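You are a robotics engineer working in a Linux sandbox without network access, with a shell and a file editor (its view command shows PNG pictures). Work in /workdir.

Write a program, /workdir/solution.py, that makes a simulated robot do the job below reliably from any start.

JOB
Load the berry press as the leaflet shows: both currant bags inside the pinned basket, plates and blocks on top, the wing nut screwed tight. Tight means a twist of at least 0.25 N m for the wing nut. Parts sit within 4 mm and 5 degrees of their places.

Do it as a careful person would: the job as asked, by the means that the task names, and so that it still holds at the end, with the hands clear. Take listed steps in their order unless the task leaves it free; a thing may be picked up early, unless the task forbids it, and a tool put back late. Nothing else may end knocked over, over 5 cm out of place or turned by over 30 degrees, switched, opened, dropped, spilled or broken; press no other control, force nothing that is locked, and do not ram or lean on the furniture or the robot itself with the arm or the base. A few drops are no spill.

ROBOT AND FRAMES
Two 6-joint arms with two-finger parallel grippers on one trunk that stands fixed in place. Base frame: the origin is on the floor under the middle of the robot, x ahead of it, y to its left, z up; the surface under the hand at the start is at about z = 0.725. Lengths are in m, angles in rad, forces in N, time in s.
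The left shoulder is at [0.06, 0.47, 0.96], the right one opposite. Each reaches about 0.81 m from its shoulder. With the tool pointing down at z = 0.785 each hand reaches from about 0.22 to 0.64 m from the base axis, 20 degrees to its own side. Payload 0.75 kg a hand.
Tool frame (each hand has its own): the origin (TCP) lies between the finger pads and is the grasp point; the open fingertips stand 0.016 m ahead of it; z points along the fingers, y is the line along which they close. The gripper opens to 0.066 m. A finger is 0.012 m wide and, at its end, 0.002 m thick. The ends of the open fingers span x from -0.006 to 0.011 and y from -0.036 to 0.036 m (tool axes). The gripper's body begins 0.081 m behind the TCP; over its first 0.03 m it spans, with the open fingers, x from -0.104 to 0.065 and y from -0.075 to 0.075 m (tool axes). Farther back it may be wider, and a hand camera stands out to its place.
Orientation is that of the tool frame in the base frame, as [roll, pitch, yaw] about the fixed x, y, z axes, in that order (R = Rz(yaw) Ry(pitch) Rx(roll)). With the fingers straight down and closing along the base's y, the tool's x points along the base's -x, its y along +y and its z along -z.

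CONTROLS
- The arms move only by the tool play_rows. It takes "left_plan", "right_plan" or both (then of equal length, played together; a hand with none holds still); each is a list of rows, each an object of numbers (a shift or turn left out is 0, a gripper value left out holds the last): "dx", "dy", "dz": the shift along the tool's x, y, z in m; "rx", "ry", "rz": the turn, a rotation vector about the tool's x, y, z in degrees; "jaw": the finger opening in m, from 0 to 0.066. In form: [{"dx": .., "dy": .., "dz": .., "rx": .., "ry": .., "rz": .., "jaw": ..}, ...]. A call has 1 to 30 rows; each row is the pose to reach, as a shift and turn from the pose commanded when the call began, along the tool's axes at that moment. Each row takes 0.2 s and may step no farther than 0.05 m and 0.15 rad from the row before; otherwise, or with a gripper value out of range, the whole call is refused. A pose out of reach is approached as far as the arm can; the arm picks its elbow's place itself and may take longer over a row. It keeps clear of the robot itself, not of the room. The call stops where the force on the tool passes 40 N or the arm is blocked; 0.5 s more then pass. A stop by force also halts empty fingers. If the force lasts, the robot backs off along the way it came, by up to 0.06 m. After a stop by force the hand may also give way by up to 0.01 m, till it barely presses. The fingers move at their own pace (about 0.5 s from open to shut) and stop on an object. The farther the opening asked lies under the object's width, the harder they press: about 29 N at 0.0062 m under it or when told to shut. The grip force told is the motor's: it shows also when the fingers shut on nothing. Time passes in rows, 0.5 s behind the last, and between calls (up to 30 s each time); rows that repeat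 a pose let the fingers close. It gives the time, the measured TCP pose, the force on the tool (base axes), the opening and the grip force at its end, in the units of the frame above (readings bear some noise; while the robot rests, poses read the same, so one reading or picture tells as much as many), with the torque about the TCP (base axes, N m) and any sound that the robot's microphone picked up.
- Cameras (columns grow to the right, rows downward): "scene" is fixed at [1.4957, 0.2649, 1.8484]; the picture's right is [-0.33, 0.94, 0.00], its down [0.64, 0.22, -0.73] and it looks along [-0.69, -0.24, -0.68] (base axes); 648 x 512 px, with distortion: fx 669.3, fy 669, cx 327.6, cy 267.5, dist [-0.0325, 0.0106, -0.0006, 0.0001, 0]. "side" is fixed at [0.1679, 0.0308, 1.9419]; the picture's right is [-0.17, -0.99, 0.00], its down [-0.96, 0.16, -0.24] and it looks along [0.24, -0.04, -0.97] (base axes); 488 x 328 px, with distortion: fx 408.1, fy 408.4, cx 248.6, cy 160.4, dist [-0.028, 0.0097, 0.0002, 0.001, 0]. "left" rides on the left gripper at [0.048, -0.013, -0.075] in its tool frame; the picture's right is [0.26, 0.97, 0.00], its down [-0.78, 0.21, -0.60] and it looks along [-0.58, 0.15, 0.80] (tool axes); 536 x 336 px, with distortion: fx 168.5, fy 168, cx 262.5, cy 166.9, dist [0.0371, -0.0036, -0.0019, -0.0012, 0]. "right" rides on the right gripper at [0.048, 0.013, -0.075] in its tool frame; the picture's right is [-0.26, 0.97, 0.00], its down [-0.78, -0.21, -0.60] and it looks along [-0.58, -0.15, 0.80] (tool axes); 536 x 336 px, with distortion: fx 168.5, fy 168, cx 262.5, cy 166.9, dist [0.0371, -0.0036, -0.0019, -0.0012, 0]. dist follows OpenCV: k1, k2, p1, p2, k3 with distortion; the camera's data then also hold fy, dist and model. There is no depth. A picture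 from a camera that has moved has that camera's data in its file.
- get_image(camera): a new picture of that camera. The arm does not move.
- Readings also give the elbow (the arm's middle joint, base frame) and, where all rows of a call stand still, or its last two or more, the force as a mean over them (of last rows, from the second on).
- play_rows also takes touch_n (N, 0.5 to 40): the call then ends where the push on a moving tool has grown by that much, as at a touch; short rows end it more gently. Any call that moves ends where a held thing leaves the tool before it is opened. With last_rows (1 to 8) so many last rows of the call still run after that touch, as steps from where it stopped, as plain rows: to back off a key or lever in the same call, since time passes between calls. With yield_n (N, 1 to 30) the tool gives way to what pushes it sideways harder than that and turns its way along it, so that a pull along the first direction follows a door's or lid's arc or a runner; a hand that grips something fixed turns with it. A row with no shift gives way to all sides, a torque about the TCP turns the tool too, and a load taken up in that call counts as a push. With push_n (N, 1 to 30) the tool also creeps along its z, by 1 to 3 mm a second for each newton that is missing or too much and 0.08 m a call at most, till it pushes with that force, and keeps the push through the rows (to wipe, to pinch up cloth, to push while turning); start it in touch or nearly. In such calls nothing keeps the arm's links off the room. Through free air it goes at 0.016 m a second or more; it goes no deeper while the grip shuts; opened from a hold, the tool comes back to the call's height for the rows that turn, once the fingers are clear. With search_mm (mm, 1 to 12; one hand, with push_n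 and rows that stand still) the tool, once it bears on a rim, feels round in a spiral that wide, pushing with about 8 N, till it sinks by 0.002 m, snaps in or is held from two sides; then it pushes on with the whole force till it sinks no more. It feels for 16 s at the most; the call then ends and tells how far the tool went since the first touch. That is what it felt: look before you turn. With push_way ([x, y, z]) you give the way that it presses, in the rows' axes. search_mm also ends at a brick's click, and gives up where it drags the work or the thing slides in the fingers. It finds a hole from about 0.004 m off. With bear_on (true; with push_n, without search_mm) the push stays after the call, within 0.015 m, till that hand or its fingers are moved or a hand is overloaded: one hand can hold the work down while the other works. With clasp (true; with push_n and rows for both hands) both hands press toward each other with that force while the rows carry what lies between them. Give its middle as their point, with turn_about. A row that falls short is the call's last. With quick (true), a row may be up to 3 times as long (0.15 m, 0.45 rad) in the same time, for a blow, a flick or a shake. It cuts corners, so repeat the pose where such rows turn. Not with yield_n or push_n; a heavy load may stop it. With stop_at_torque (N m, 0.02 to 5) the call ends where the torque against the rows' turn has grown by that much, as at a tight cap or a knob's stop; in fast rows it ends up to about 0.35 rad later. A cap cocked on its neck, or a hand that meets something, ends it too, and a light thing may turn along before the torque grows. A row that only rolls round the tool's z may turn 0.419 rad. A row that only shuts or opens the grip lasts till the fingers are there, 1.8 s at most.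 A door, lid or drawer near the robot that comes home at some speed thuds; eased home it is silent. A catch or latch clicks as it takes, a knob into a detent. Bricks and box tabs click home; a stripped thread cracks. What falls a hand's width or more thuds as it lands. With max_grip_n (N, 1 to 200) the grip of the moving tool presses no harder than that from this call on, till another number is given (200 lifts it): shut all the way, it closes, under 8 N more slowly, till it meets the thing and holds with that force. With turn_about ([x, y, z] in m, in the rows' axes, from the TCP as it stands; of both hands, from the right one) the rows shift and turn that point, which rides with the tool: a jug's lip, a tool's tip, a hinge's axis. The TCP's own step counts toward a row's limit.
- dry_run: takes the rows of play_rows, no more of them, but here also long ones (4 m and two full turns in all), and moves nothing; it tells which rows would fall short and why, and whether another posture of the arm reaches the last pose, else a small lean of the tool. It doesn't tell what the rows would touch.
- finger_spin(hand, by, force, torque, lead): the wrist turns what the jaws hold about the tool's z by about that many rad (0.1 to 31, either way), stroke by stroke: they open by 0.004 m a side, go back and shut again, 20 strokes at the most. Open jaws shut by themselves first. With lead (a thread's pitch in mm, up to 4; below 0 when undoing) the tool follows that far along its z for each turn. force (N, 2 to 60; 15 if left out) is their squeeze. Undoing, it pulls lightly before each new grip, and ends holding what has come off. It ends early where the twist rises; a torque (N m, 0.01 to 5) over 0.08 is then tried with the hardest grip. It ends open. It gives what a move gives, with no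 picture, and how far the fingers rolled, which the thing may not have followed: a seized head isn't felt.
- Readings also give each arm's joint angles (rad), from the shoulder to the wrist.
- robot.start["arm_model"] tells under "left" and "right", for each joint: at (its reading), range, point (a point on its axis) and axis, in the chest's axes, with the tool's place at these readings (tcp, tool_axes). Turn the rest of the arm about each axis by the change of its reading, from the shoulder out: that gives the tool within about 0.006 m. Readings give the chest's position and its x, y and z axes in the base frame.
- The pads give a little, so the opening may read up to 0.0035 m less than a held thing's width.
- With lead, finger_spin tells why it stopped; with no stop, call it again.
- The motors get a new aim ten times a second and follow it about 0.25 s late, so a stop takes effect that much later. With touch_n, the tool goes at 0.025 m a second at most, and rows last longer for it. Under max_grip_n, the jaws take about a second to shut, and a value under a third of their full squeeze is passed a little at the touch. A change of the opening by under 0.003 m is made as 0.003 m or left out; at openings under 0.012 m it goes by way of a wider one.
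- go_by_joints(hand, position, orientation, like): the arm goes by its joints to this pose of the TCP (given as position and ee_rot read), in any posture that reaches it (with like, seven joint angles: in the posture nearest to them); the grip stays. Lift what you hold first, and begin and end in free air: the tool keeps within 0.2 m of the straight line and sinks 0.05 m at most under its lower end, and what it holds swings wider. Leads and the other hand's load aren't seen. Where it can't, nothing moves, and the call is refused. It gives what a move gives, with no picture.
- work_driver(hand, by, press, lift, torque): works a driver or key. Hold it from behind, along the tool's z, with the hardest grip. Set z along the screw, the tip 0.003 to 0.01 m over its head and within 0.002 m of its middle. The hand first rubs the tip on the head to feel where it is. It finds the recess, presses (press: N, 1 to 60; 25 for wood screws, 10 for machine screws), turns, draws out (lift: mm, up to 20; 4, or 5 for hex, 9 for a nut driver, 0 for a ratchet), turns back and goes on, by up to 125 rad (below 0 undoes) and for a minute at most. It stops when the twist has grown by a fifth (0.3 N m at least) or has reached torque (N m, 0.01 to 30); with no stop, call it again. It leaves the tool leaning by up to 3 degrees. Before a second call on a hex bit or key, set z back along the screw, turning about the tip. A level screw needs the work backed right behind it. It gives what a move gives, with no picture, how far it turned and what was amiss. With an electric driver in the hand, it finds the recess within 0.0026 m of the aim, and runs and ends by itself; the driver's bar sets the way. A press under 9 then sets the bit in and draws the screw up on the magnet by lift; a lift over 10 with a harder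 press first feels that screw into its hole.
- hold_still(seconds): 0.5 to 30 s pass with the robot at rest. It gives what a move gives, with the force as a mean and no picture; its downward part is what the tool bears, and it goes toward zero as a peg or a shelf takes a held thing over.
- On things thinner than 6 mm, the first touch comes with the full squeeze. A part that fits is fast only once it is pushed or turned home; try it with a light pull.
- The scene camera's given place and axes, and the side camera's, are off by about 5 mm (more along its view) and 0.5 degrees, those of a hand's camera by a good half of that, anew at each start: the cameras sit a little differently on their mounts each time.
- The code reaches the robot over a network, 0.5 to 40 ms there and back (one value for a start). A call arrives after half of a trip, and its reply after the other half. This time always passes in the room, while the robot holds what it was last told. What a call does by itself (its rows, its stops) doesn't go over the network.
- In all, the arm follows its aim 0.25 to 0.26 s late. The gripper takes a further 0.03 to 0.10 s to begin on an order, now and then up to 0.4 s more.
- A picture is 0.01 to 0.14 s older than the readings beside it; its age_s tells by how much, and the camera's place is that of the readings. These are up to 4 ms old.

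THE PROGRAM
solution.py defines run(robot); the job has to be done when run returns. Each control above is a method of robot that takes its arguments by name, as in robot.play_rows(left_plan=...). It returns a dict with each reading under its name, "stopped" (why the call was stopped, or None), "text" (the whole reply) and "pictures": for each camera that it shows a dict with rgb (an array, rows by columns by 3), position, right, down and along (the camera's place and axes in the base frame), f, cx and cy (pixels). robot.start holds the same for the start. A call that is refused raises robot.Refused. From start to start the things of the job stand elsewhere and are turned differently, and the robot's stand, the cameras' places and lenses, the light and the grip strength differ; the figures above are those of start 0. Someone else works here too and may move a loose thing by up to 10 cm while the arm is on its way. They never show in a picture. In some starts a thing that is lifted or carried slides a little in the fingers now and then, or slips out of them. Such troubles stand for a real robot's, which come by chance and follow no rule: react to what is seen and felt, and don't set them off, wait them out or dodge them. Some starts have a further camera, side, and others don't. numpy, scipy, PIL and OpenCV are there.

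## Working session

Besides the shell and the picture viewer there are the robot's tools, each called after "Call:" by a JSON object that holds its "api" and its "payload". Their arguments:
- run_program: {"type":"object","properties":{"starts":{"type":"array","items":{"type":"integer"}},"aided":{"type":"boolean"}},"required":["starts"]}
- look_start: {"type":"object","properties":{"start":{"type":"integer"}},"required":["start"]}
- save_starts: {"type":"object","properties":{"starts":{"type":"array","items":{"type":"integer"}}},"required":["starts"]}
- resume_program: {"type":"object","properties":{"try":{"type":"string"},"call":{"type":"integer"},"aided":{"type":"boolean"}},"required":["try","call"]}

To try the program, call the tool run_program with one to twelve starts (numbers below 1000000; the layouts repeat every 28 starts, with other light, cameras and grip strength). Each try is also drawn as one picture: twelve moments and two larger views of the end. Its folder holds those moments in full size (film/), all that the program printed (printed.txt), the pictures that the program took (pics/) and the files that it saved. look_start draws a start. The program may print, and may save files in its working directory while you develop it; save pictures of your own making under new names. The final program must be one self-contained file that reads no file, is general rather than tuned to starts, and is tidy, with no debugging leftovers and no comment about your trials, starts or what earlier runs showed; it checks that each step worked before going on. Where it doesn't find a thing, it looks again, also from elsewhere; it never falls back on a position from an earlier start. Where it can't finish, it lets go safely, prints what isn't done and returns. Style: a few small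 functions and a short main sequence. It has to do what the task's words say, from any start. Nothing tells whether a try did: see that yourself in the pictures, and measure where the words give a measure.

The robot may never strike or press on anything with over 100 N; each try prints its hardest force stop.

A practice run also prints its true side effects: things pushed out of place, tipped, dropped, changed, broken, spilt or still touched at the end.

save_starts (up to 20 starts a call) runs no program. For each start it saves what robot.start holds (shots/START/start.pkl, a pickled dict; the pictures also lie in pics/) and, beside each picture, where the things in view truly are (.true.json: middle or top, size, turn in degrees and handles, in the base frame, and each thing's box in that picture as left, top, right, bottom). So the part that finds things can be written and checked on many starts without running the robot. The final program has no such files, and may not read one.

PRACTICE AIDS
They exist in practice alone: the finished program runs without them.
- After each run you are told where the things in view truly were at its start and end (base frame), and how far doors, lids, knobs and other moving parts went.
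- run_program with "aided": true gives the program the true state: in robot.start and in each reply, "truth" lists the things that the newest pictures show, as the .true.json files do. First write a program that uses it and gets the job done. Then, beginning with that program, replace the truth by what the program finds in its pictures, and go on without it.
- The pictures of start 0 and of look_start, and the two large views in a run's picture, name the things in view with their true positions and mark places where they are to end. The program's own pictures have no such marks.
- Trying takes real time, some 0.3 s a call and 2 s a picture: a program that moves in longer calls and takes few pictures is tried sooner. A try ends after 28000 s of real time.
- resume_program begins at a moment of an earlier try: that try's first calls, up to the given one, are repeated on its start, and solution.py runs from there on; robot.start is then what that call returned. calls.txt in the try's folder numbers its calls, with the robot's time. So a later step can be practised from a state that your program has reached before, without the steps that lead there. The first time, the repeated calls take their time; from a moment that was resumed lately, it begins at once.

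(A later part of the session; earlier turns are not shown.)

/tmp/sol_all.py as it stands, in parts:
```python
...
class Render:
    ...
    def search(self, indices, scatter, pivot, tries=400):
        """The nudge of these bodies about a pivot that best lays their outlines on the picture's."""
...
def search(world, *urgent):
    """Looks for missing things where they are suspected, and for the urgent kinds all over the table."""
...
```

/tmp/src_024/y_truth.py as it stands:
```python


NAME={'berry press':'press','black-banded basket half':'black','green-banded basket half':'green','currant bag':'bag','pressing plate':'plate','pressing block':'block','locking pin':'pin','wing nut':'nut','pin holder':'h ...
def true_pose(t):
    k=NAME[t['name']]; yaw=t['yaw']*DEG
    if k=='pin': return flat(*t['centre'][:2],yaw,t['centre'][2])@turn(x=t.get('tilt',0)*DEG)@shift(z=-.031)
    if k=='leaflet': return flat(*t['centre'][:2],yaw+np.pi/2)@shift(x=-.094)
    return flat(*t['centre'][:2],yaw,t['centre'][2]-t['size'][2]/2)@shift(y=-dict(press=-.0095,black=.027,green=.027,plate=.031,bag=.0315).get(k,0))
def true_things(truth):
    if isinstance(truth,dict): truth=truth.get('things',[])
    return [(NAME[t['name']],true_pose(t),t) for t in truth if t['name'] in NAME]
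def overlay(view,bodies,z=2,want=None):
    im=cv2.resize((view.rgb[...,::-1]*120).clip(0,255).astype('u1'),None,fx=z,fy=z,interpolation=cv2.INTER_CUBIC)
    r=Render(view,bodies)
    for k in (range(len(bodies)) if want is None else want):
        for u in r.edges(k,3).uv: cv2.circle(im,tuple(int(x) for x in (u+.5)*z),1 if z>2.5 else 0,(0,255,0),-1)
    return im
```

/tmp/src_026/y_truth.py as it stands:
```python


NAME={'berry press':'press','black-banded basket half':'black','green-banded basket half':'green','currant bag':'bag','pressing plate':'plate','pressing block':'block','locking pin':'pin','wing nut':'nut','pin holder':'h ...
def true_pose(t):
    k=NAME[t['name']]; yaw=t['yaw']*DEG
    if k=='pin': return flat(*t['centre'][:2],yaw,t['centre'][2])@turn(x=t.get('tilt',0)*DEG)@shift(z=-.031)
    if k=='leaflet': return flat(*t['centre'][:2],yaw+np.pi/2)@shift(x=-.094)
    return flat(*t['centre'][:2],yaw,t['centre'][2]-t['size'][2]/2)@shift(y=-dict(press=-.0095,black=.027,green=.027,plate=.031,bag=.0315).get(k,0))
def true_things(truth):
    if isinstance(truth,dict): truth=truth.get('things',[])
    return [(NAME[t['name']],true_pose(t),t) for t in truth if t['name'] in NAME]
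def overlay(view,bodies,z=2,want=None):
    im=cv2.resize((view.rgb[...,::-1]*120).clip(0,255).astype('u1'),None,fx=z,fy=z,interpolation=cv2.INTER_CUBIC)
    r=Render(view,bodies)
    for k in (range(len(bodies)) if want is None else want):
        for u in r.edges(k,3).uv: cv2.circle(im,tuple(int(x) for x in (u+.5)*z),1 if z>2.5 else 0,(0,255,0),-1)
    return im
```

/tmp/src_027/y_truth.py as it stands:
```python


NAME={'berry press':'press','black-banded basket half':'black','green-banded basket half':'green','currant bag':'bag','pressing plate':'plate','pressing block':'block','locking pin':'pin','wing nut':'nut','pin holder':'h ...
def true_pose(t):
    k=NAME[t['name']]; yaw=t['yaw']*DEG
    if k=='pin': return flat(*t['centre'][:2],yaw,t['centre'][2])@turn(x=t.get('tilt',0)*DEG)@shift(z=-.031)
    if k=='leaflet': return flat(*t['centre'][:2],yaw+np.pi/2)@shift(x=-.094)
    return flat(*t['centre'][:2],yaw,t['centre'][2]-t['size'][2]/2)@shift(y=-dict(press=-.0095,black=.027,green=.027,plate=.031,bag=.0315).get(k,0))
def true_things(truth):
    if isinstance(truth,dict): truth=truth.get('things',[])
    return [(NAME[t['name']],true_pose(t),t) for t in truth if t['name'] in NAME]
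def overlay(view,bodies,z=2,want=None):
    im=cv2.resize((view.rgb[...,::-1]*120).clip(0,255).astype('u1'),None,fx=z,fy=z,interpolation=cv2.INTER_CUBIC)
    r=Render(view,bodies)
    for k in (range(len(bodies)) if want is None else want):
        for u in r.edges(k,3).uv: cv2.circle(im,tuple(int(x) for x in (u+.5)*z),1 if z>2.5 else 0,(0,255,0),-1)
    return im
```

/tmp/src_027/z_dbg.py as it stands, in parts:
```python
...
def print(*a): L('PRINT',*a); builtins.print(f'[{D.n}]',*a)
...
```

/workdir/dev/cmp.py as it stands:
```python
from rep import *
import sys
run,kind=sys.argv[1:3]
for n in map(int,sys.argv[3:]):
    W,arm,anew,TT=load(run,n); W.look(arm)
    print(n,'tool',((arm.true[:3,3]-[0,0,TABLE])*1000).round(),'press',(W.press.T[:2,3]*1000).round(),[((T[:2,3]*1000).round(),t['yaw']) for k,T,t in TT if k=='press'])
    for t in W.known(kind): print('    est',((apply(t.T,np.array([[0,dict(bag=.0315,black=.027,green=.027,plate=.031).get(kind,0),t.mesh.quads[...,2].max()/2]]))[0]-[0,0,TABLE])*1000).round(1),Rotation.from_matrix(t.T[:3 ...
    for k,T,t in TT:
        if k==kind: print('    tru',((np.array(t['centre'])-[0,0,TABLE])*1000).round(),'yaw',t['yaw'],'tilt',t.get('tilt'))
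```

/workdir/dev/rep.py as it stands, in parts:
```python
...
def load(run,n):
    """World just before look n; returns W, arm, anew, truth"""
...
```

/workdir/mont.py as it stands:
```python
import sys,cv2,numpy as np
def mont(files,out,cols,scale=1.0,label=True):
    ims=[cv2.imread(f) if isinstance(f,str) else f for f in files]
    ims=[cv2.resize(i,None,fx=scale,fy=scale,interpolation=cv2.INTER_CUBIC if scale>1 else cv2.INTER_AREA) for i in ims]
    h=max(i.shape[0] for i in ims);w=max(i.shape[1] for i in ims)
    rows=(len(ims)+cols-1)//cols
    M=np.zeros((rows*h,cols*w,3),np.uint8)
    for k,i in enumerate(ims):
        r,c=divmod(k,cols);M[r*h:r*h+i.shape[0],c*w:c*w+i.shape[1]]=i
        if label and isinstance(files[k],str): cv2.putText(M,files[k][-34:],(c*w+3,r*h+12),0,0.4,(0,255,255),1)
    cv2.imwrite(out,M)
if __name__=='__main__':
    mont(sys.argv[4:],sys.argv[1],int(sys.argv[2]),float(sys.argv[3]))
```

```bash
cd /workdir; W=200 ./lg 027_start168 77 125 full | head -90; ./py dev/cmp.py 027_start168 black 78 79 80 81 82 83 84 85 86 87
```

```text
 77 l [569 138 250] w65.9 bla:.53 gre:.52 hol:.79 pin:.61
>> take c197 black left cost 1.3 seat (0, 0) contact [-3.87 52.61 86. ] toolz [0.43, 0.25, -0.87] spare 0.016 rough False
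 78 l [631 143 145] w24.5 hol:.76
PRINT Trying again: the black is not where it was
>> recover c199 
>> let_go c199 
>> install c201 
>> correction c201 
 79 l [405 8 241] w65.9 pre:.44 bag:.38 bag:.47
 80 l [412 16 245] w65.9 pre:.43 gre:.49 bag:.50 bag:.44
 seat bag 0 .58 est(-1.5 2.2 34.3 0.7 0.6 -0.5) true(-0.3 1.3 34.5 0.0 0.0 1.0) tilt 0
 seat bag 1 .44 est(-0.7 0.2 34.4 -1.8 -0.0 -179.2) true(0.4 0.9 34.5 -0.0 -0.0 -179.0) tilt 0
 81 l [566 134 240] w65.9 bla:.54 gre:.57 pin:.49
 82 l [591 119 242] w65.9 bla:.53 pin:.69
>> take c210 black left cost 2.5 seat (0, 0) contact [-3.87 52.61 86. ] toolz [0.61, 0.36, -0.71] spare 0.016 rough False
 83 l [665 100 146] w24.1 bla:.50
 84 l [667 102 115] w24.1 bla:.40
 85 l [662 101 113] w9.0 *bla:.20 hand (4.6 -3.9 -6.8 3.2 1.7 1.7)
>> lower c218 
 86 l [488 11 233] w9.0 pre:.34 *bla:.18 hand (4.6 -3.9 -6.8 3.2 1.7 1.7) goal (1.5 1.3 103.5 0.5 0.4 -0.3)
 87 l [486 12 211] w9.0 pre:.32 *bla:.17 hand (4.6 -3.9 -6.8 3.2 1.7 1.7) goal (0.7 1.7 81.6 0.2 0.0 -0.1)
 88 l [485 11 210] w8.6 pre:.32 *bla:.16 hand (4.6 -3.9 -6.8 3.2 1.7 1.7) goal (-0.4 1.3 80.3 0.3 0.0 -0.3)
 89 l [487 10 199] w9.0 pre:.34 *bla:.19 bag:.46 hand (5.5 -3.9 -8.9 4.1 2.1 2.2) goal (0.9 1.3 69.7 0.0 -0.1 -1.3)
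 90 l [488 12 196] w9.0 pre:.35 *bla:.15 bag:.40 hand (5.5 -3.9 -8.9 4.1 2.1 2.2) goal (4.2 0.6 66.5 -0.1 -0.5 0.5)
 91 l [494 11 187] w10.1 pre:.31 *bla:.15 bag:.27 hand (2.2 -11.6 -14.7 8.1 2.4 -0.1) goal (4.0 -5.6 63.5 -3.5 2.7 -0.0)
 92 l [492 12 185] w11.2 pre:.29 *bla:.16 bag:.25 hand (-2.2 -16.4 -18.2 11.1 0.6 -1.6) goal (3.6 -6.5 62.6 -4.9 1.4 0.1)
 93 l [483 9 195] w9.7 pre:.39 *bla:.19 bag:.20 hand (-5.0 -10.9 -9.8 8.1 -3.4 0.1) goal (6.0 -6.4 66.2 -2.6 -4.5 1.0)
 94 l [484 9 197] w8.6 pre:.41 *bla:.30 bag:.32 hand (-8.0 -2.8 1.3 4.1 -7.9 2.1) goal (10.7 -7.7 65.7 -3.0 -5.6 1.3)
 95 l [482 10 195] w8.3 pre:.44 *bla:.40 bag:.19 hand (-12.0 -0.7 6.9 3.0 -11.5 2.4) goal (4.1 -5.3 65.6 -2.8 -2.5 0.7)
 96 l [483 11 196] w8.3 pre:.41 *bla:.39 bag:.31 hand (-16.1 -0.7 10.0 2.6 -14.4 1.9) goal (2.7 -3.5 66.7 -2.6 -1.2 0.8)
 97 l [483 10 197] w8.3 pre:.39 *bla:.41 bag:.29 hand (-19.8 -0.9 12.2 2.3 -16.7 1.3) goal (2.3 -3.1 67.4 -2.1 -0.9 0.9)
 98 l [491 12 186] w9.0 pre:.36 *bla:.25 bag:.20 hand (-24.2 -7.6 8.6 6.3 -19.2 0.1) goal (5.4 -5.1 60.4 -5.1 1.4 -0.5)
 99 l [483 9 196] w8.3 pre:.34 *bla:.36 bag:.24 hand (-32.0 -2.5 16.0 3.5 -26.0 1.4) goal (8.8 -6.8 64.0 -5.0 -5.4 0.4)
100 l [484 7 195] w7.9 pre:.34 *bla:.36 bag:.26 hand (-38.7 -0.5 19.7 1.9 -30.9 1.5) goal (5.6 -6.5 64.7 -4.3 -3.4 0.6)
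101 l [482 11 206] w7.9 pre:.35 *bla:.38 bag:.18 hand (-43.3 0.3 21.2 1.1 -33.8 1.4) goal (1.5 0.1 75.5 -3.1 -2.4 1.0)
102 l [473 19 199] w7.9 pre:.32 *bla:.36 bag:.25 bag:.44 hand (-50.1 1.4 22.9 -0.3 -37.7 0.5) goal (-7.3 8.2 69.4 -3.3 -2.4 1.1)
103 l [468 31 193] w8.3 pre:.36 *bla:.25 bag:.24 bag:.46 hand (-62.3 -0.0 23.7 0.0 -46.1 -0.5) goal (-13.2 14.1 64.7 -8.0 -3.1 1.1)
104 l [452 49 159] w10.8 pre:.29 *bla:.04 bag:.04 hand (-69.0 -1.6 22.5 0.6 -49.0 -2.1) goal (-33.7 41.1 31.2 -2.2 0.3 1.9)
105 l [456 50 153] w11.2 pre:.28 *bla:.04 bag:.05 hand (-69.0 -1.6 22.5 0.6 -49.0 -2.1) goal (-29.4 44.4 23.6 -0.8 -0.6 1.1)
106 l [454 50 147] w12.2 pre:.28 *bla:.04 hand (-74.8 -2.2 21.2 0.6 -51.0 -3.9) goal (-29.2 39.7 18.0 -2.5 -0.9 3.1)
107 l [456 50 147] w12.2 pre:.28 *bla:.04 hand (-74.8 -2.2 21.2 0.6 -51.0 -3.9) goal (-26.0 41.2 16.7 -2.0 -1.8 1.9)
108 l [456 51 143] w13.0 pre:.27 *bla:.05 hand (-76.9 -3.0 20.3 0.7 -51.6 -4.8) goal (-25.8 40.9 13.6 -2.1 -1.7 2.6)
109 l [448 55 155] w13.7 pre:.30 *bla:.04 gre:.60 hand (-80.9 -3.0 17.5 0.5 -52.5 -6.8) goal (-34.3 44.2 28.0 -1.7 -0.9 4.0)
110 l [449 54 154] w14.0 pre:.32 *bla:.06 gre:.60 hand (-82.8 -3.4 15.3 0.6 -52.6 -8.1) goal (-34.0 43.7 28.3 -1.3 -0.7 3.3)
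111 l [446 53 147] w15.8 pre:.29 *bla:.06 gre:.62 bag:.04 hand (-83.0 -2.7 13.3 0.4 -51.7 -9.1) goal (-36.3 44.4 23.3 -0.1 -0.2 3.1)
112 l [450 51 145] w15.5 pre:.30 *bla:.06 bag:.04 hand (-85.3 -3.5 11.2 0.9 -52.4 -9.6) goal (-32.1 39.8 22.0 -1.5 -0.6 2.4)
113 l [449 51 145] w15.8 pre:.30 *bla:.06 bag:.05 hand (-85.3 -3.5 11.2 0.9 -52.4 -9.6) goal (-33.2 40.8 22.0 -1.1 -0.8 2.6)
114 l [458 49 142] w14.4 pre:.28 *bla:.07 hand (-88.2 -3.8 10.2 0.9 -53.7 -10.3) goal (-21.7 34.6 19.0 -3.5 -2.5 2.5)
115 l [447 55 155] w15.8 pre:.29 *bla:.08 gre:.61 hand (-95.5 -3.5 7.7 0.9 -56.6 -12.3) goal (-32.4 37.4 33.1 -4.2 -1.7 3.8)
116 l [441 56 155] w18.0 pre:.28 *bla:.06 gre:.62 bag:.04 hand (-100.6 -3.4 7.3 0.8 -58.0 -13.4) goal (-36.9 36.8 31.7 -3.7 -2.1 3.8)
117 l [438 57 156] w19.8 pre:.26 *bla:.06 gre:.61 bag:.03 hand (-105.8 -1.9 5.9 0.1 -59.7 -15.1) goal (-38.2 35.6 32.4 -4.2 -2.8 4.3)
118 l [437 59 159] w20.2 pre:.25 *bla:.08 gre:.62 hand (-106.7 -0.9 5.8 -0.5 -59.2 -16.5) goal (-38.7 40.0 34.6 -2.6 -2.6 4.4)
119 l [437 59 159] w20.9 pre:.23 *bla:.09 gre:.61 hand (-107.7 -0.1 5.2 -0.8 -59.1 -17.7) goal (-39.1 41.2 35.6 -2.4 -2.2 4.2)
STOP play_rows stopped in row 24 (left hand): the force on the tool passed its limit at 40 N (the readings are from after the stop); the commanded pose is now the measured one
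PRINT Trying again: the left arm was stopped: stopped in row 24 (left hand): the force on the tool passed its limit at 40 N (the readings are from after the stop); the commanded pose is now the measur
>> recover c295 
>> lower c295 
120 l [561 386 112] w8.6 *bla:.04 nut:.61 pin:.63 hand (-99.1 -1.4 6.9 -0.2 -55.7 -16.2) goal (-10.8 1.3 23.0 0.0 4.1 -0.9)
121 l [562 386 108] w8.6 *bla:.04 nut:.57 pin:.62 hand (-99.1 -1.4 6.9 -0.2 -55.7 -16.2) goal (-4.0 2.2 18.6 0.7 1.2 -0.2)
122 l [566 388 91] w8.6 *bla:.04 pin:.60 hand (-81.0 -5.1 13.6 1.6 -49.9 -9.5) goal (-17.1 0.8 -0.9 -0.3 5.9 -6.2)
123 l [566 387 91] w8.6 *bla:.12 pin:.64 hand (-68.2 -8.1 14.4 4.2 -47.9 -4.3) goal (-14.8 -2.3 -0.8 -1.0 2.7 -5.5)
>> let_go c305 
>> install c307 
>> correction c307 
124 l [403 10 240] w65.9 pre:.41 bag:.14 bag:.08
125 l [409 17 239] w65.9 pre:.36 gre:.50 bag:.23 bag:.07
 seat bag 0 .72 est(1.5 2.1 34.8 0.9 0.5 1.7) true(14.8 -1.0 34.5 0.0 0.0 -2.0) tilt 0
 seat bag 1 .43 est(-0.2 0.8 33.8 -1.5 0.8 -178.9) true(-0.2 -10.2 34.5 -0.0 -0.0 -165.0) tilt 0
78 tool [631. 143. 145.] press [429. -16.] [(array([428., -15.]), -98.0)]
    tru [644.  67.  50.] yaw -88.0 tilt 0
79 tool [405.   8. 241.] press [429. -16.] [(array([428., -15.]), -98.0)]
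    tru [644.  67.  50.] yaw -88.0 tilt 0
80 tool [412.  16. 245.] press [429. -17.] [(array([428., -15.]), -98.0)]
    tru [644.  67.  50.] yaw -88.0 tilt 0
81 tool [566. 134. 240.] press [429. -16.] [(array([428., -15.]), -98.0)]
    est [642.7  65.1  50. ] [ -0.    0.  -88.3] 0.54 
    tru [644.  67.  50.] yaw -88.0 tilt 0
82 tool [591. 119. 242.] press [429. -16.] [(array([428., -15.]), -98.0)]
    est [643.   64.9  50. ] [ -0.   -0.  -88.4] 0.54 
    tru [644.  67.  50.] yaw -88.0 tilt 0
83 tool [665. 100. 146.] press [429. -17.] [(array([428., -15.]), -98.0)]
    est [643.4  64.5  50. ] [ -0.    0.  -88.3] 0.5 
    tru [644.  67.  50.] yaw -88.0 tilt 0
84 tool [667. 102. 115.] press [429. -17.] [(array([428., -15.]), -98.0)]
    est [643.4  64.6  50. ] [ -0.    0.  -88.2] 0.4 
    tru [644.  67.  50.] yaw -88.0 tilt 0
85 tool [662. 101. 113.] press [428. -17.] [(array([428., -15.]), -98.0)]
    est [633.6  67.4  67.6] [ -2.2   1.4 -92.1] 0.2 *
    tru [638.  72.  68.] yaw -95.0 tilt 1
86 tool [487.  11. 233.] press [428. -17.] [(array([428., -15.]), -98.0)]
    est [456.8 -20.  186.8] [ -0.5   0.4 -98.4] 0.18 *
    tru [461. -18. 187.] yaw -102.0 tilt 1
87 tool [486.  12. 211.] press [429. -17.] [(array([428., -15.]), -98.0)]
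    est [456.  -19.3 165.2] [ -0.1   0.2 -98.3] 0.16 *
    tru [460. -17. 165.] yaw -102.0 tilt 1
```

```bash
cd /workdir; cat > dev/t_wide3.py <<'E'
from lib import *
import pickle
out=pickle.load(open('/tmp/wide0.pkl','rb'))+pickle.load(open('/tmp/wide1.pkl','rb'))
def bad(e): return norm(e[:3])/4+abs(e[3])/5+abs(e[4])/4
for r,f,e,C in sorted(out,key=lambda o:(o[0]['kind'],o[0]['run'],o[0]['n'])):
    b=max(C,key=lambda c:c[0]*np.exp(-.005*abs(c[3][4])))
    if bad(e)>2.2 or b[0]>1.25*(f or 0): print(r['run'][-3:],r['n'],r['kind'],'F' if r['first'] else ' ',f'{f or 0:.2f}',e.round().astype(int),'| wide',f'{b[0]:.2f}',b[4].round().astype(int),'slide',b[3].round().astype(int))
E
./py dev/t_wide3.py
```

```text
122 50 bag F 0.45 [3 2 0 0 0] | wide 0.59 [ 5  3 -1 -3 -2] slide [ 1 -2  0  2 -3 -1]
126 121 bag F 0.44 [ 9  9 -1  0  0] | wide 0.54 [ 9  9 -1 -3  0] slide [ 1  1  2  0 -3  1]
126 202 bag   0.25 [ 6  4  1  1 -1] | wide 0.27 [ 6  2  0  0 -2] slide [-3  0  0  0  3 -2]
126 280 bag   0.36 [5 3 1 5 0] | wide 0.38 [ 4  3  4 -1  0] slide [-3  1 -4  1  9  0]
126 294 bag   0.52 [ 4  3 -1  5  0] | wide 0.57 [ 5  4 -2  0 -1] slide [ 3  0  1  0 -9  0]
126 301 bag F 0.51 [ 6  6  0 -1  0] | wide 0.53 [ 6  5  2 -4 -1] slide [-3 -2 -2 -2  3  0]
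128 69 bag F 0.39 [ 3  0 -1  0  0] | wide 0.50 [ 2  0 -2  0  0] slide [-1 -1  1  0  2  0]
136 41 bag F 0.25 [-1  1  0  0  0] | wide 0.60 [ 0  3 -1 -3 -1] slide [ 1 -3  1  1 -3  0]
139 61 bag F 0.47 [-5 -2  0  0  1] | wide 0.60 [-5 -3 -2 -3  1] slide [-1  1  2  3 -2  1]
142 44 bag   0.42 [-3 -3  2  5 -2] | wide 0.60 [-4 -1 -1  1  0] slide [ 3  0  3  0 -3  3]
142 65 bag F 0.24 [-2 -1  0  0 -1] | wide 0.60 [-1  0 -1  0  0] slide [ 0 -3  1  0  0  0]
143 47 bag F 0.12 [ 2  3  0  1 -2] | wide 0.56 [ 4  5  0 -3 -3] slide [ 2 -4 -1  1 -4 -1]
146 72 bag   0.25 [-4 -1  0  6 -2] | wide 0.31 [-4  1 -2  6  0] slide [ 0  2  5  3 -1  1]
146 83 bag F 0.41 [-4  2  0  0  0] | wide 0.61 [-3  2 -1  0  0] slide [ 0 -2  1  0  0  0]
162 30 bag F 0.45 [6 7 1 1 1] | wide 0.52 [ 6  6  0 -5  1] slide [ 3 -2  1  3 -6 -1]
162 43 bag F 0.42 [ 6  6  0 -1  1] | wide 0.48 [ 8  6  0 -2  2] slide [-3 -4  0  1  2  1]
163 41 bag F 0.54 [ 8  4 -1 -1  0] | wide 0.58 [ 8  4 -1 -6  0] slide [ 3 -1  0  1 -5  2]
175 29 bag   0.21 [-4 -2  0 11  3] | wide 0.23 [-3 -1 -1 -3 -1] slide [  3  -2   5  -2 -20  -3]
175 50 bag   0.07 [ -1  -1 -53 102  29] | wide 0.15 [-11   4 -49  89  33] slide [ -6  -1   4   9 -14   2]
175 51 bag   0.07 [ -4  -3 -55 108  22] | wide 0.14 [ -9   2 -57 101  23] slide [-4 -3  4  5 -7  0]
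175 84 bag   0.26 [-1 -2 -1  8  1] | wide 0.23 [ 2 -2  0  2  2] slide [-3  0  0  3 11 -1]
175 85 bag   0.15 [ 0 -3 -2 18  3] | wide 0.23 [-2 -3  0 -4  2] slide [-7  0 -1  1 28  0]
175 102 bag   0.09 [11  1 -5 46 27] | wide 0.16 [ 4 -3 -1 32 24] slide [-4  4 -4  0 17  0]
175 103 bag   0.10 [10  0 -6 46 27] | wide 0.17 [ 3 -4  0 23 24] slide [-8  4 -5 -2 23  3]
125 68 black F 0.12 [-1  4 14 -2  2] | wide 0.22 [  3  15  10 -17   0] slide [ -3  -2   3   8 -16   1]
125 69 black   0.23 [ 0  8 12 -2  2] | wide 0.36 [-1  6  6  0  0] slide [-4  2  7  1 -2 -3]
125 71 black   0.31 [-3  2 13  0 -1] | wide 0.39 [-4 -2  6  2 -2] slide [-4  2  9  1  1 -2]
155 54 black F 0.23 [ 3 -3  0  0  0] | wide 0.40 [ 2 -2  1  0  0] slide [ 0  1  0  2 -1  1]
168 85 black F 0.20 [-4 -5  0 -2 -3] | wide 0.31 [-2 -2  3 -4  1] slide [-5  0 -2  5  4  6]
168 89 black   0.19 [-4 -1  0  1 -3] | wide 0.38 [-1 -1  0  0  0] slide [-1  3  2  3 -1  2]
168 103 black   0.23 [-4  0 -4  6  1] | wide 0.40 [-1 -2  0  1  0] slide [  1   0  -1  -1 -13  -1]
168 104 black   0.04 [-16  13 -16  32   8] | wide 0.13 [-9  6 -9 28  5] slide [-5  1 -6  0 -7 -5]
168 137 black   0.21 [-3 -1  1  4  2] | wide 0.32 [ 0 -3  0  1  0] slide [  0   0   2  -4 -13  -1]
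168 138 black   0.13 [-10  10   2  24   1] | wide 0.30 [-5  3 -2 11 -3] slide [  3   0   4  -4 -12  -5]
168 150 black   0.04 [-17  18 -13  46   7] | wide 0.10 [-17   1  -5  31   6] slide [ -9   0  -2   2 -18  -3]
168 151 black   0.05 [-17  14 -10  44   5] | wide 0.09 [-15   4   4  26   3] slide [ -1   3  -3   2 -23  -5]
173 73 black F 0.43 [-1 -5  0  1 -1] | wide 0.57 [-1 -5 -1  0  0] slide [ 0  1  2 -3  1  5]
178 68 black F 0.16 [ 3  1 -2  3  6] | wide 0.35 [ 1  0 -4  1 -1] slide [ 1  1  3 -7  2 -3]
129 22 block F 0.31 [ 0  0 -2 17 -5] | wide 0.55 [ 2 -1 -1 13 -1] slide [-1 -2 -3 -2  2  7]
133 167 block F 0.59 [-2  0  1 11  0] | wide 0.64 [-3 -1 -1 10  1] slide [ 0 -2  2  0 -2 -1]
157 19 block F 0.37 [ 1 -1 -2 15 -5] | wide 0.57 [ 4 -2 -1 12 -1] slide [ 0 -4 -3 -1  1  6]
157 181 block F 0.40 [ 4 -2 -4 24  0] | wide 0.50 [ 4 -3 -2 21  0] slide [-1 -1 -2 -4  1  1]
169 185 block   0.19 [17 -2 27 50 -2] | wide 0.34 [11  1 15 17 -4] slide [ 1  2  3 -1 36 -2]
169 186 block   0.11 [19 -4 29 57 -1] | wide 0.34 [14  0 27 35 -1] slide [ 0  2 -5 -5 23  1]
169 202 block   0.14 [26 -3 10 44 -1] | wide 0.24 [25 -3  2 28  0] slide [ 0  0  3 -1 18  0]
169 203 block   0.13 [26 -3  9 45 -1] | wide 0.25 [23 -3  3 25 -1] slide [ 0  1  1  1 21  0]
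169 215 block F 0.61 [ 8  0  1 -1 -1] | wide 0.71 [ 9  1  0 -1  1] slide [-1  3  1  1 -1  2]
119 71 green   0.37 [-2  0 -1  1  0] | wide 0.47 [ 10  -8  -3 -14  -2] slide [ 3  1  5 -2 16 -1]
127 79 green F 0.39 [ 4 -1  0  0  2] | wide 0.57 [ 4 -1  0  0  0] slide [ 0 -1  0  6  0 -5]
155 69 green F 0.37 [ 3  0 -1  1  2] | wide 0.50 [ 3  0 -1  0 -1] slide [ 0  0  1  6  1 -5]
134 147 plate F 0.48 [ 6  7  1  0 -1] | wide 0.48 [ 6  6  1 -1 -1] slide [-2 -1 -1  0  1  0]
134 155 plate   0.18 [ 2  5 -1 -3 -1] | wide 0.24 [  4   8 -10 -35  -6] slide [-2  1  1  0 34 -5]
144 178 plate   0.15 [-6 -4  1  1  2] | wide 0.17 [-6 -5  1  1  1] slide [3 0 0 1 0 0]
```

```bash
cd /workdir; cat dev/moved.py; ./py dev/moved.py 2>&1 | tail -50; W=200 ./lg 027_start175 20 34 full
```

```text
import pickle,glob,sys,re,numpy as np
for run in sorted(glob.glob('/workdir/runs/'+sys.argv[1])):
    log=open(run+'/log.txt').read().split('\n'); ctx={}; last=''; held={}
    for l in log:
        if l.startswith('>>') and l.split()[1] in('take','drag','orient','correction','screw','recover','lower','fetch_press'): last=' '.join(l.split()[1:4])
        m=re.match(r' *(\d+) c\d+ \d+s (.) (\[.*?\])',l)
        if m: ctx[int(m[1])]=(last,m[2],m[3]); held[int(m[1])]='*' in l
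    seen=[]; prev=None
    class U(pickle.Unpickler):
        def find_class(s,m,n):
            try: return super().find_class(m,n)
            except Exception: return lambda *a:None
    known={}
    for n in sorted(ctx):
        try: d=U(open(f'{run}/dbg/{n:03d}.pkl','rb')).load()
        except Exception as e: continue
        tr=d['truth'] or []
        tr=tr.get('things',[]) if isinstance(tr,dict) else tr
        cur={}
        for t in tr: cur.setdefault(t['name'],[]).append(np.array(t['centre']))
        for name,cs in cur.items():
            old=known.get(name)
            if old and len(old[1])==len(cs):
                dist=max(min(np.linalg.norm(c-o) for o in old[1]) for c in cs)
                nm=name.split()[-1] if 'half' not in name else name[:5]
                if dist>.025 and not any(held.get(k) for k in range(old[0],n+1) if any(x in ctx[k][0] or True for x in [''])) and not (name=='berry press' and 'press' in ctx[n][0].split()[-1:] and ctx[n][0].startswith('take') and n>2 and 'take' in ctx[n-2][0] and 'take' in ctx[n-1][0]):
                    print(run[-12:],name,f'{dist*1000:.0f}mm looks',old[0],n,ctx[old[0]],ctx[n])
            if not old or len(cs)>=len(old[1]): known[name]=(n,cs)
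Traceback (most recent call last):
  File "/workdir/dev/moved.py", line 2, in <module>
    for run in sorted(glob.glob('/workdir/runs/'+sys.argv[1])):
                                                 ~~~~~~~~^^^
IndexError: list index out of range
 20 l [325 39 53] w5.4 
 21 l [307 39 53] w5.1 bla:.52
 22 l [302 26 51] w4.3 bla:.49
>> let_go c52 
>> install c54 
>> fetch_press c54 
 23 l [372 17 282] w65.9 pre:.61 blo:.77 nut:.70 pin:.40
>> orient c57 
 24 l [306 8 254] w65.9 pre:.57 bla:.49 gre:.57 blo:.78
 press (-2.0 -0.7 0.5 -0.0 0.0 0.4)
 25 r [ 547 -301 206] w65.9 bag:.66 pla:.59
>> take c62 bag right cost 1.3 seat (0, 0) contact [-18. 29.53 58. ] toolz [0.34, 0.03, -0.94] spare 0.016 rough False
 26 r [ 533 -283 119] w59.1 bag:.47 bag:.55
 27 r [ 534 -282 85] w59.1 bag:.47
 28 r [ 535 -283 89] w43.2 *bag:.44 hand (-0.7 -1.4 -1.5 0.4 0.1 0.0)
>> lower c70 
 29 r [380 55 189] w43.2 pre:.05 *bag:.21 nut:.71 hand (-8.5 -2.3 -2.1 1.0 -6.0 0.9) goal (6.3 13.5 90.3 -0.1 -5.9 -1.9)
 30 r [376 48 191] w43.2 pre:.04 *bag:.19 nut:.69 hand (-8.5 -2.3 -2.1 1.0 -6.0 0.9) goal (-3.9 6.9 90.0 -0.1 0.4 -0.3)
 31 r [376 48 185] w43.2 pre:.03 *bag:.19 nut:.70 hand (-8.5 -2.3 -2.1 1.0 -6.0 0.9) goal (-3.9 6.4 84.6 -0.5 0.4 -0.1)
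 32 r [379 43 125] w43.2 pre:.03 *bag:.17 hand (-8.5 -2.3 -2.1 1.0 -6.0 0.9) goal (-0.6 2.6 24.5 -0.3 0.2 0.3)
 33 r [381 43 122] w42.9 pre:.02 *bag:.21 hand (-8.5 -2.3 -2.1 1.0 -6.0 0.9) goal (2.3 3.7 21.6 0.6 -0.6 0.1)
 34 r [384 43 121] w42.9 pre:.03 *bag:.25 hand (-9.5 -2.3 -0.7 0.8 -6.6 0.6) goal (6.8 4.3 19.0 1.2 -1.4 0.5)
```

```bash
cd /workdir; timeout 500 ./py dev/moved.py '02[4-7]_*' 2>&1 | cut -c1-190 | tail -40; cat > dev/t_lower.py <<'E'
import glob,re,numpy as np
from collections import defaultdict
P=defaultdict(list); R=defaultdict(list)
for run in sorted(glob.glob('runs/02[1-7]_*')):
    L=open(run+'/log.txt').read().split('\n'); kind=None; seat=False; rec=False; H=[]; nb=0
    for i,l in enumerate(L):
        if l.startswith('>> take'): kind=l.split()[3]; seat='seat None' not in l; rec=False
        if l.startswith('>> recover'): rec=True
        if l.startswith('>> lower') and seat and not rec:
            H=[]; j=i+1
            while j<len(L) and re.match(r' *\d+ c\d',L[j]): H.append(L[j]); j+=1
            if not H: continue
            ok=L[j].startswith('>> let_go')
            m=re.search(r'pre:([\d.]+)',H[0]); P[kind].append((float(m[1]) if m else -1,run[-3:],H[0][:3]))
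            h=np.array([re.search(r'hand \(([^)]*)\)',x)[1].split() for x in H if 'hand' in x],float)
            if len(h): R[kind].append((round(np.linalg.norm(h[:,3:]-h[0,3:],axis=1).max()),run[-3:],H[0][:3].strip(),len(H),ok))
for k in P:
    print(k,len(P[k]),'press fit',sorted(P[k])[:5]); print('    turn',sorted(R[k])[::-1][:9])
E
python dev/t_lower.py
```

```text
024_start144 black-banded basket half 94mm looks 83 84 ('correction c206', 'l', '[570 220 258]') ('take c215 black', 'l', '[577 249 143]')
024_start146 black-banded basket half 71mm looks 106 107 ('correction c255', 'l', '[506 179 257]') ('take c261 black', 'l', '[531 206 147]')
024_start148 locking pin 76mm looks 114 115 ('correction c261', 'l', '[326 390 170]') ('take c268 pin', 'l', '[320 398  66]')
024_start148 locking pin 28mm looks 275 276 ('take c758 pin', 'l', '[324 422  38]') ('take c758 pin', 'l', '[326 422  47]')
024_start151 locking pin 77mm looks 99 100 ('correction c234', 'l', '[363 406 169]') ('take c240 pin', 'l', '[353 396  67]')
024_start153 wing nut 90mm looks 78 79 ('correction c179', 'l', '[575 290 165]') ('take c188 pin', 'l', '[567 279  67]')
024_start154 pressing plate 73mm looks 170 171 ('correction c405', 'r', '[ 424 -372  181]') ('take c414 plate', 'r', '[ 409 -353   82]')
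026_start158 locking pin 67mm looks 100 101 ('correction c240', 'l', '[584 161 161]') ('take c248 pin', 'l', '[596 122  67]')
026_start159 locking pin 31mm looks 233 234 ('screw c654', 'r', '[397 -11 221]') ('screw c654', 'r', '[402  -8 221]')
026_start164 currant bag 71mm looks 27 28 ('orient c60', 'r', '[ 427 -182  207]') ('take c65 bag', 'r', '[ 435 -193  119]')
026_start164 locking pin 27mm looks 228 229 ('screw c626', 'l', '[395  35 226]') ('screw c626', 'l', '[391  27 220]')
026_start165 currant bag 96mm looks 35 36 ('correction c77', 'r', '[ 632 -320  199]') ('take c84 bag', 'r', '[ 683 -319  122]')
027_start168 black-banded basket half 52mm looks 77 78 ('correction c189', 'l', '[569 138 250]') ('take c197 black', 'l', '[631 143 145]')
027_start170 green-banded basket half 69mm looks 23 24 ('lower c46', 'r', '[314 107  72]') ('fetch_press c55', 'r', '[ 540 -167  278]')
027_start172 berry press 94mm looks 37 38 ('fetch_press c88', 'r', '[448 -81 281]') ('take c90 press', 'r', '[397  -4 103]')
027_start173 berry press 74mm looks 30 31 ('fetch_press c74', 'r', '[427 -96 282]') ('take c77 press', 'r', '[409   2 106]')
027_start174 berry press 87mm looks 16 17 ('fetch_press c33', 'r', '[ 422 -111  284]') ('take c35 press', 'r', '[373 -60 103]')
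027_start175 berry press 77mm looks 24 25 ('orient c57', 'l', '[306   8 254]') ('orient c57', 'r', '[ 547 -301  206]')
027_start177 berry press 96mm looks 47 48 ('fetch_press c109', 'r', '[392 -68 284]') ('orient c111', 'l', '[256 -57 251]')
027_start179 locking pin 97mm looks 102 103 ('correction c248', 'l', '[364 408 170]') ('take c256 pin', 'l', '[353 399  68]')
bag 155 press fit [(0.05, '175', ' 29'), (0.38, '173', ' 52'), (0.41, '175', ' 66'), (0.42, '128', ' 78'), (0.42, '143', ' 48')]
    turn [(12, '175', '83', 11, False), (10, '126', '330', 6, False), (9, '126', '97', 6, False), (9, '126', '288', 7, False), (6, '126', '69', 6, False), (6, '126', '142', 6, False), (5, '175', '29', 19, False), (5, '126', '275', 6, False), (4, '146', '70', 7, True)]
black 66 press fit [(-1, '178', ' 69'), (0.34, '168', ' 86'), (0.34, '172', ' 91'), (0.35, '168', '130'), (0.35, '170', ' 82')]
    turn [(64, '168', '86', 34, False), (50, '168', '130', 24, False), (19, '125', '69', 12, True), (5, '170', '82', 14, True), (4, '144', '91', 9, True), (3, '177', '75', 17, True), (3, '159', '79', 13, True), (2, '165', '65', 8, True), (2, '158', '72', 9, True)]
green 69 press fit [(0.25, '139', ' 97'), (0.25, '177', '100'), (0.27, '119', ' 64'), (0.27, '125', '142'), (0.31, '167', '106')]
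    turn [(8, '125', '89', 6, False), (6, '125', '154', 7, False), (6, '122', '78', 9, False), (5, '177', '100', 15, True), (5, '125', '128', 7, False), (4, '125', '181', 8, False), (2, '152', '73', 7, True), (2, '145', '82', 11, True), (2, '127', '80', 9, True)]
pin 116 press fit [(-1, '112', '115'), (-1, '113', ' 92'), (-1, '114', '132'), (-1, '115', '121'), (-1, '117', '109')]
    turn [(1, '171', '119', 9, True), (1, '158', '144', 5, True), (1, '143', '91', 5, True), (1, '143', '103', 6, True), (1, '133', '103', 8, True), (1, '130', '128', 7, True), (1, '115', '121', 7, True), (1, '113', '92', 5, True), (1, '112', '135', 6, True)]
plate 115 press fit [(0.22, '136', '142'), (0.24, '149', '138'), (0.24, '170', '171'), (0.25, '137', '126'), (0.25, '143', '129')]
    turn [(14, '134', '148', 13, True), (4, '171', '148', 8, True), (4, '144', '173', 12, True), (4, '132', '148', 8, True), (3, '169', '155', 9, True), (3, '154', '178', 7, True), (3, '144', '167', 6, True), (2, '159', '143', 6, True), (2, '144', '151', 9, True)]
block 113 press fit [(0.26, '155', '171'), (0.27, '127', '161'), (0.27, '150', '186'), (0.29, '122', '169'), (0.29, '142', '199')]
    turn [(5, '169', '185', 21, False), (4, '146', '223', 7, True), (3, '158', '204', 7, True), (3, '120', '172', 6, True), (1, '170', '206', 5, True), (1, '166', '224', 5, True), (1, '148', '217', 6, True), (1, '148', '205', 5, True), (1, '136', '180', 4, True)]
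nut 55 press fit [(-1, '155', '194'), (0.27, '134', '207'), (0.28, '149', '189'), (0.3, '148', '230'), (0.3, '153', '182')]
    turn [(1, '163', '177', 5, True), (1, '144', '227', 6, True), (1, '134', '207', 5, True), (0, '179', '211', 3, True), (0, '178', '192', 7, True), (0, '177', '265', 4, True), (0, '176', '194', 6, True), (0, '174', '190', 6, True), (0, '172', '207', 5, True)]
```

```bash
cd /workdir; cat dev/t_pinf.py; python dev/t_pinf.py '02[67]_*' pin | cut -c1-200 | tail -60; ls runs/027_start171; grep -n "STOP" runs/027_start171/log.txt | cut -c1-200
```

```text
import glob,re,sys
for run in sorted(glob.glob('/workdir/runs/'+sys.argv[1])):
    F=[(int(l.split()[0]),int(l.split()[1]),l.split(None,2)[2].strip()) for l in open(run+'/forces.txt')]
    L=open(run+'/log.txt').read().split('\n')
    for i,l in enumerate(L):
        if l.startswith('>> take') and l.split()[3]==sys.argv[2]:
            m=re.match(r' *(\d+) c\d+ \d+s . (\[.*?\])',L[i+2])
            if m: print(run[-3:],m[1],m[2].replace('  ',' '),re.search(r'toolz (\[.*?\])',l)[1].replace(' ',''),*[f[2].replace('  ',' ').replace('[ ','[') for f in F if f[1]==int(m[1])][:5],'STOP' if L[i+3].startswith('STOP') else re.search(r'hand \(.*?\)',L[i+3])[0] if 'hand' in L[i+3] else '')
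157 100 [406 401 34] [-0.0,-0.8,-0.6] [-6 1 5] [-5 -1 3] [7 0 -8] hand (0.8 0.6 -1.5 -0.4 0.3 -0.0)
157 115 [248 255 35] [-0.1,-0.86,0.5] [0 1 12] [1 0 9] [2 -2 6] [6 -4 -8] hand (0.1 1.6 0.3 -0.6 -0.3 -0.7)
157 125 [327 399 35] [-0.0,-0.8,-0.6] [-6 1 8] [-6 1 13] [6 0 -9] hand (0.3 0.7 0.3 -0.3 0.1 0.1)
158 106 [602 191 36] [0.1,-0.98,0.17] [-9 5 10] [-12  7  6] [11 -6 -5] hand (0.4 1.0 1.4 -0.4 -0.3 -0.5)
158 115 [525 202 33] [-0.0,-0.8,-0.6] [-7 4 7] [-4 3 7] [8 -6 -6] hand (-1.4 0.2 1.4 0.2 0.2 0.6)
158 130 [328 264 36] [0.21,-0.92,-0.33] [-9 7 20] [-10  8 18] [-9 8 16] [-7 6 13] [-9 7 12] hand (0.3 1.7 3.0 -0.2 -0.1 0.3)
158 139 [390 363 33] [-0.0,-0.84,-0.54] [-9 2 12] [-10  2 11] [-8 2 7] [9 -1 -6] hand (-0.9 -1.2 0.1 -0.2 0.1 0.2)
159 111 [408 185 36] [-0.0,-0.87,-0.48] [-7 6 8] [-4 4 6] [5 -5 -6] hand (0.0 -0.4 0.9 0.1 -0.2 0.2)
159 126 [653 350 34] [-0.0,-0.87,-0.48] [-11  1  6] [-3 1 4] [7 -3 -6] hand (-0.8 -0.6 0.2 0.2 -0.2 -0.1)
163 80 [682 349 30] [-0.0,-0.8,-0.6] [-12  4  7] [-10  3  5] [12 -4 -8] hand (0.7 0.2 -0.1 0.0 -0.1 0.0)
163 95 [309 377 38] [0.1,-0.99,-0.0] [-4 2 9] [-4 2 6] [3 -1 -7] hand (-1.6 -1.5 -1.2 0.4 -0.2 0.6)
163 105 [299 400 32] [-0.0,-0.8,-0.6] [-6 0 13] [-7 0 14] [-6 0 8] [-5 0 3] [6 1 -8] hand (0.8 1.0 0.7 -0.1 0.1 -0.4)
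164 93 [325 243 37] [-0.0,-1.0,-0.0] [2 -1 3] [-2 2 3] [-1 1 -7] hand (-0.9 0.2 -0.6 0.1 -0.5 0.4)
164 102 [452 237 32] [-0.0,-0.8,-0.6] [-9 4 6] [-6 4 7] [12 -6 -7] hand (1.6 -1.6 -1.5 0.0 0.7 0.5)
164 117 [330 454 38] [-0.1,-0.99,-0.0] [1 1 4] [-3 0 4] [6 0 -7] hand (-0.6 0.5 -1.1 -0.2 -0.9 0.2)
164 127 [453 446 33] [-0.0,-0.84,-0.54] [-7 0 4] [-11  0  5] [10 -1 -6] hand (1.3 -0.7 -0.4 0.2 -0.7 -0.2)
165 92 [321 323 33] [-0.0,-0.8,-0.6] [-10  5 10] [-6 4 11] [7 -4 -8] hand (1.4 -1.4 1.0 0.0 0.7 -0.1)
165 108 [370 324 38] [-0.1,-0.99,-0.0] [-7 3 5] [-5 1 4] [6 -4 -7] hand (-0.5 0.5 -0.3 -0.2 0.4 0.0)
165 118 [442 260 32] [-0.0,-0.8,-0.6] [-12  9  8] [-2 1 8] [10 -8 -7] hand (-0.5 -0.1 -0.2 0.2 0.1 0.1)
166 151 [354 317 35] [-0.0,-0.87,-0.48] [-10  4 10] [-7 4 9] [5 -2 -6] hand (-1.3 -1.2 -0.2 0.2 -0.1 -0.1)
166 166 [304 393 32] [-0.0,-0.8,-0.6] [-4 0 6] [-4 -1 9] [5 1 -8] hand (-0.1 0.4 0.0 -0.1 -0.5 -0.5)
167 120 [297 214 38] [-0.0,-1.0,-0.0] [-5 6 4] [-3 4 3] [6 -6 -7] hand (0.2 0.9 -1.2 0.1 0.3 -0.0)
167 130 [391 214 33] [-0.0,-0.8,-0.6] [-12  6  7] [-12  6  6] [11 -5 -6] hand (0.5 0.2 1.2 0.0 -0.2 -0.1)
167 145 [515 205 38] [-0.0,-1.0,-0.0] [-1 1 3] [-6 4 5] [12 -6 -6] hand (-0.8 1.2 -0.2 -0.1 -1.4 0.2)
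167 155 [433 204 32] [-0.0,-0.8,-0.6] [-5 5 5] [-3 4 6] [6 -6 -6] hand (-0.5 -0.3 0.1 0.3 0.1 0.2)
169 95 [594 131 34] [-0.0,-0.8,-0.6] [-16  7  9] [-14  6  7] [14 -7 -8] hand (-1.5 1.4 2.6 -0.2 -0.7 -0.0)
169 109 [244 257 32] [0.1,-0.86,-0.5] [-7 10 21] [-6 10 16] [-6 9 15] [-3 7 14] [-2 7 13] hand (-0.3 2.0 3.7 -0.5 -0.0 -0.5)
169 118 [270 204 35] [-0.0,-0.91,-0.42] [-8 7 11] [1 -2 3] [0 -3 7] [-1 0 -5] [13 -16  3] STOP
169 123 [273 206 31] [-0.0,-0.75,-0.66] [-8 8 16] [-7 9 13] [-2 4 11] [-2 4 12] [5 -4 -7] hand (-0.3 -1.4 3.2 0.2 -0.4 -0.4)
170 115 [452 376 38] [-0.0,-1.0,-0.0] [-3 1 4] [-4 0 4] [-3 0 -1] [-4 1 2] [0 -1 -6] STOP
170 121 [447 372 38] [-0.0,-1.0,-0.0] [2 -1 4] [-2 1 3] [7 -3 -7] hand (-0.8 -0.0 -0.6 0.0 -1.1 0.7)
170 131 [529 320 31] [-0.0,-0.8,-0.6] [-12  5  9] [-6 2 8] [10 -5 -6] hand (-0.4 -0.0 1.0 0.3 -0.2 0.1)
170 145 [626 198 35] [-0.0,-0.94,0.34] [-5 2 5] [-6 3 6] [10 -6 -6] hand (0.6 -0.9 -0.8 -0.0 -0.7 0.2)
170 154 [566 248 34] [-0.0,-0.87,-0.48] [-13  4  6] [0 2 5] [13 -4 -6] hand (0.1 0.4 0.2 -0.2 -0.2 -0.4)
171 89 [313 239 36] [-0.0,-0.91,-0.42] [-6 7 7] [2 0 1] [2 0 7] [4 -2 -6] [10 -14  2] STOP
171 94 [331 145 33] [-0.0,-0.8,-0.6] [-6 6 10] [4 -2 0] [0 1 7] [6 -5 -7] [-8 11 -2] STOP
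171 99 [313 239 35] [-0.0,-0.91,-0.42] [-5 4 7] [-4 5 9] [5 -3 -7] hand (0.9 -0.8 -0.4 0.2 -0.0 -0.2)
171 114 [330 143 32] [-0.0,-0.75,-0.66] [-6 7 11] [-6 4 8] [4 -2 -10] hand (-1.0 -1.8 -0.8 0.8 -0.6 -0.7)
172 121 [333 251 33] [-0.0,-0.8,-0.6] [-9 8 11] [-8 7 10] [8 -8 -7] hand (-0.6 -2.0 0.9 0.3 0.3 -0.4)
172 135 [552 364 35] [-0.0,-0.91,-0.42] [-12  3 10] [-11  4  8] [9 -3 -7] hand (-0.3 0.2 1.7 0.5 -0.7 -0.1)
173 104 [597 369 36] [-0.0,-0.91,-0.42] [-12  3 10] [-10  4  9] [9 -2 -6] hand (0.3 0.7 1.4 -0.3 -0.1 0.2)
173 119 [373 351 34] [-0.0,-0.91,-0.42] [1 0 8] [4 -1 10] [6 -4 -6] hand (0.3 -2.3 0.9 0.4 0.1 -0.7)
174 95 [332 317 34] [-0.0,-0.8,-0.6] [-7 7 10] [-6 4 10] [5 -6 -8] hand (0.0 1.6 0.1 -0.4 0.5 0.9)
174 110 [312 212 37] [-0.0,-1.0,-0.0] [-4 6 3] [-5 5 4] [4 -3 -6] hand (-0.6 0.9 -1.1 0.1 -0.0 0.1)
174 120 [345 170 31] [-0.0,-0.75,-0.66] [-4 -14  6] [-2 -6 4] [4 14 -7] hand (-2.1 -0.2 4.7 -0.4 0.3 0.4)
176 92 [322 399 33] [-0.0,-0.8,-0.6] [-5 1 12] [-6 0 11] [0 0 2] [0 0 2] [5 0 -8] STOP
176 97 [320 396 34] [-0.0,-0.91,-0.42] [-7 1 12] [-6 3 10] [-5 3 14] [8 0 -8] hand (0.7 1.0 1.3 0.1 -0.6 0.0)
176 111 [631 313 37] [0.1,-0.99,-0.0] [-18  6  8] [3 0 3] [4 -2 -6] hand (-0.5 1.0 0.0 -0.5 0.4 -0.2)
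176 120 [581 325 34] [-0.0,-0.8,-0.6] [-9 3 8] [-9 4 7] [8 -4 -8] hand (-1.6 -0.2 0.6 0.2 0.1 -0.1)
177 120 [425 421 34] [-0.0,-0.8,-0.6] [-15  2 18] [-14  2 17] [-12  2 15] [-11  0 13] [-8 -1 11] hand (-1.0 -2.9 4.0 0.5 0.3 -0.2)
177 139 [503 365 38] [-0.0,-1.0,-0.0] [0 0 11] [-2 0 11] [-3 -1 10] [-5 -1 6] [4 -1 -6] hand (-0.9 1.4 2.0 0.4 -0.8 1.0)
177 147 [559 461 32] [-0.0,-0.8,-0.6] [-15  0 12] [-16 -1 11] [-13 -1 10] [-9 0 8] [12 2 -6] hand (-1.5 2.9 4.6 -0.2 -0.5 -0.4)
177 161 [312 61 38] [-0.0,-1.0,-0.0] [-8 12 12] [-9 15 10] [-6 10 8] [4 -5 -5] hand (-2.6 -2.7 4.1 0.5 -0.4 -0.0)
177 171 [324 25 36] [-0.0,-0.91,-0.42] [-5 -10  8] [-4 -6 6] [5 9 -6] hand (-1.7 0.8 0.6 0.1 -0.5 0.9)
178 96 [584 431 31] [-0.0,-0.8,-0.6] [-19 -2  5] [-11  0  5] [18 2 -6] hand (0.7 0.6 -0.5 0.2 -0.4 0.2)
178 114 [519 318 31] [-0.0,-0.84,-0.54] [-16  8  8] [-6 3 7] [11 -6 -7] hand (0.9 0.1 -0.5 0.1 -0.4 0.3)
179 109 [524 268 37] [-0.0,-1.0,-0.0] [-10  4  4] [-10  4  4] [7 -3 -6] hand (-0.2 -0.0 -1.6 0.1 0.1 0.4)
179 118 [560 309 33] [-0.0,-0.8,-0.6] [-15  2 10] [-11  1  8] [11 -1 -6] hand (-2.0 0.6 1.8 0.2 -0.9 -0.5)
179 133 [312 324 39] [-0.0,-1.0,-0.0] [-6 4 7] [-2 2 5] [-2 0 -7] hand (-3.0 1.4 1.1 -0.4 -0.2 -0.0)
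179 142 [358 431 33] [-0.0,-0.75,-0.66] [1 4 11] [1 4 11] [0 4 11] [2 6 11] [6 1 -7] hand (1.4 0.1 1.6 0.1 0.8 -0.3)
calls.txt
dbg
film
film.png
forces.txt
log.txt
pics
printed.txt
solution.py
state_105.pkl
state_131.pkl
state_166.pkl
state_202.pkl
state_218.pkl
state_235.pkl
state_271.pkl
state_31.pkl
state_318.pkl
state_350.pkl
state_386.pkl
state_412.pkl
state_439.pkl
state_466.pkl
state_471.pkl
state_481.pkl
state_492.pkl
state_503.pkl
state_514.pkl
state_525.pkl
state_536.pkl
state_54.pkl
state_547.pkl
state_558.pkl
state_569.pkl
state_580.pkl
state_591.pkl
state_602.pkl
state_83.pkl
132:STOP play_rows stopped in row 1 (left hand): the force on the tool passed its limit at 40 N (the readings are from after the stop); the commanded pose is now the measured one
145:STOP play_rows stopped in row 1 (left hand): the force on the tool passed its limit at 40 N (the readings are from after the stop); the commanded pose is now the measured one
394:STOP play_rows stopped in row 3 (left hand): the torque grew by the amount asked; the commanded pose is now the measured one
```

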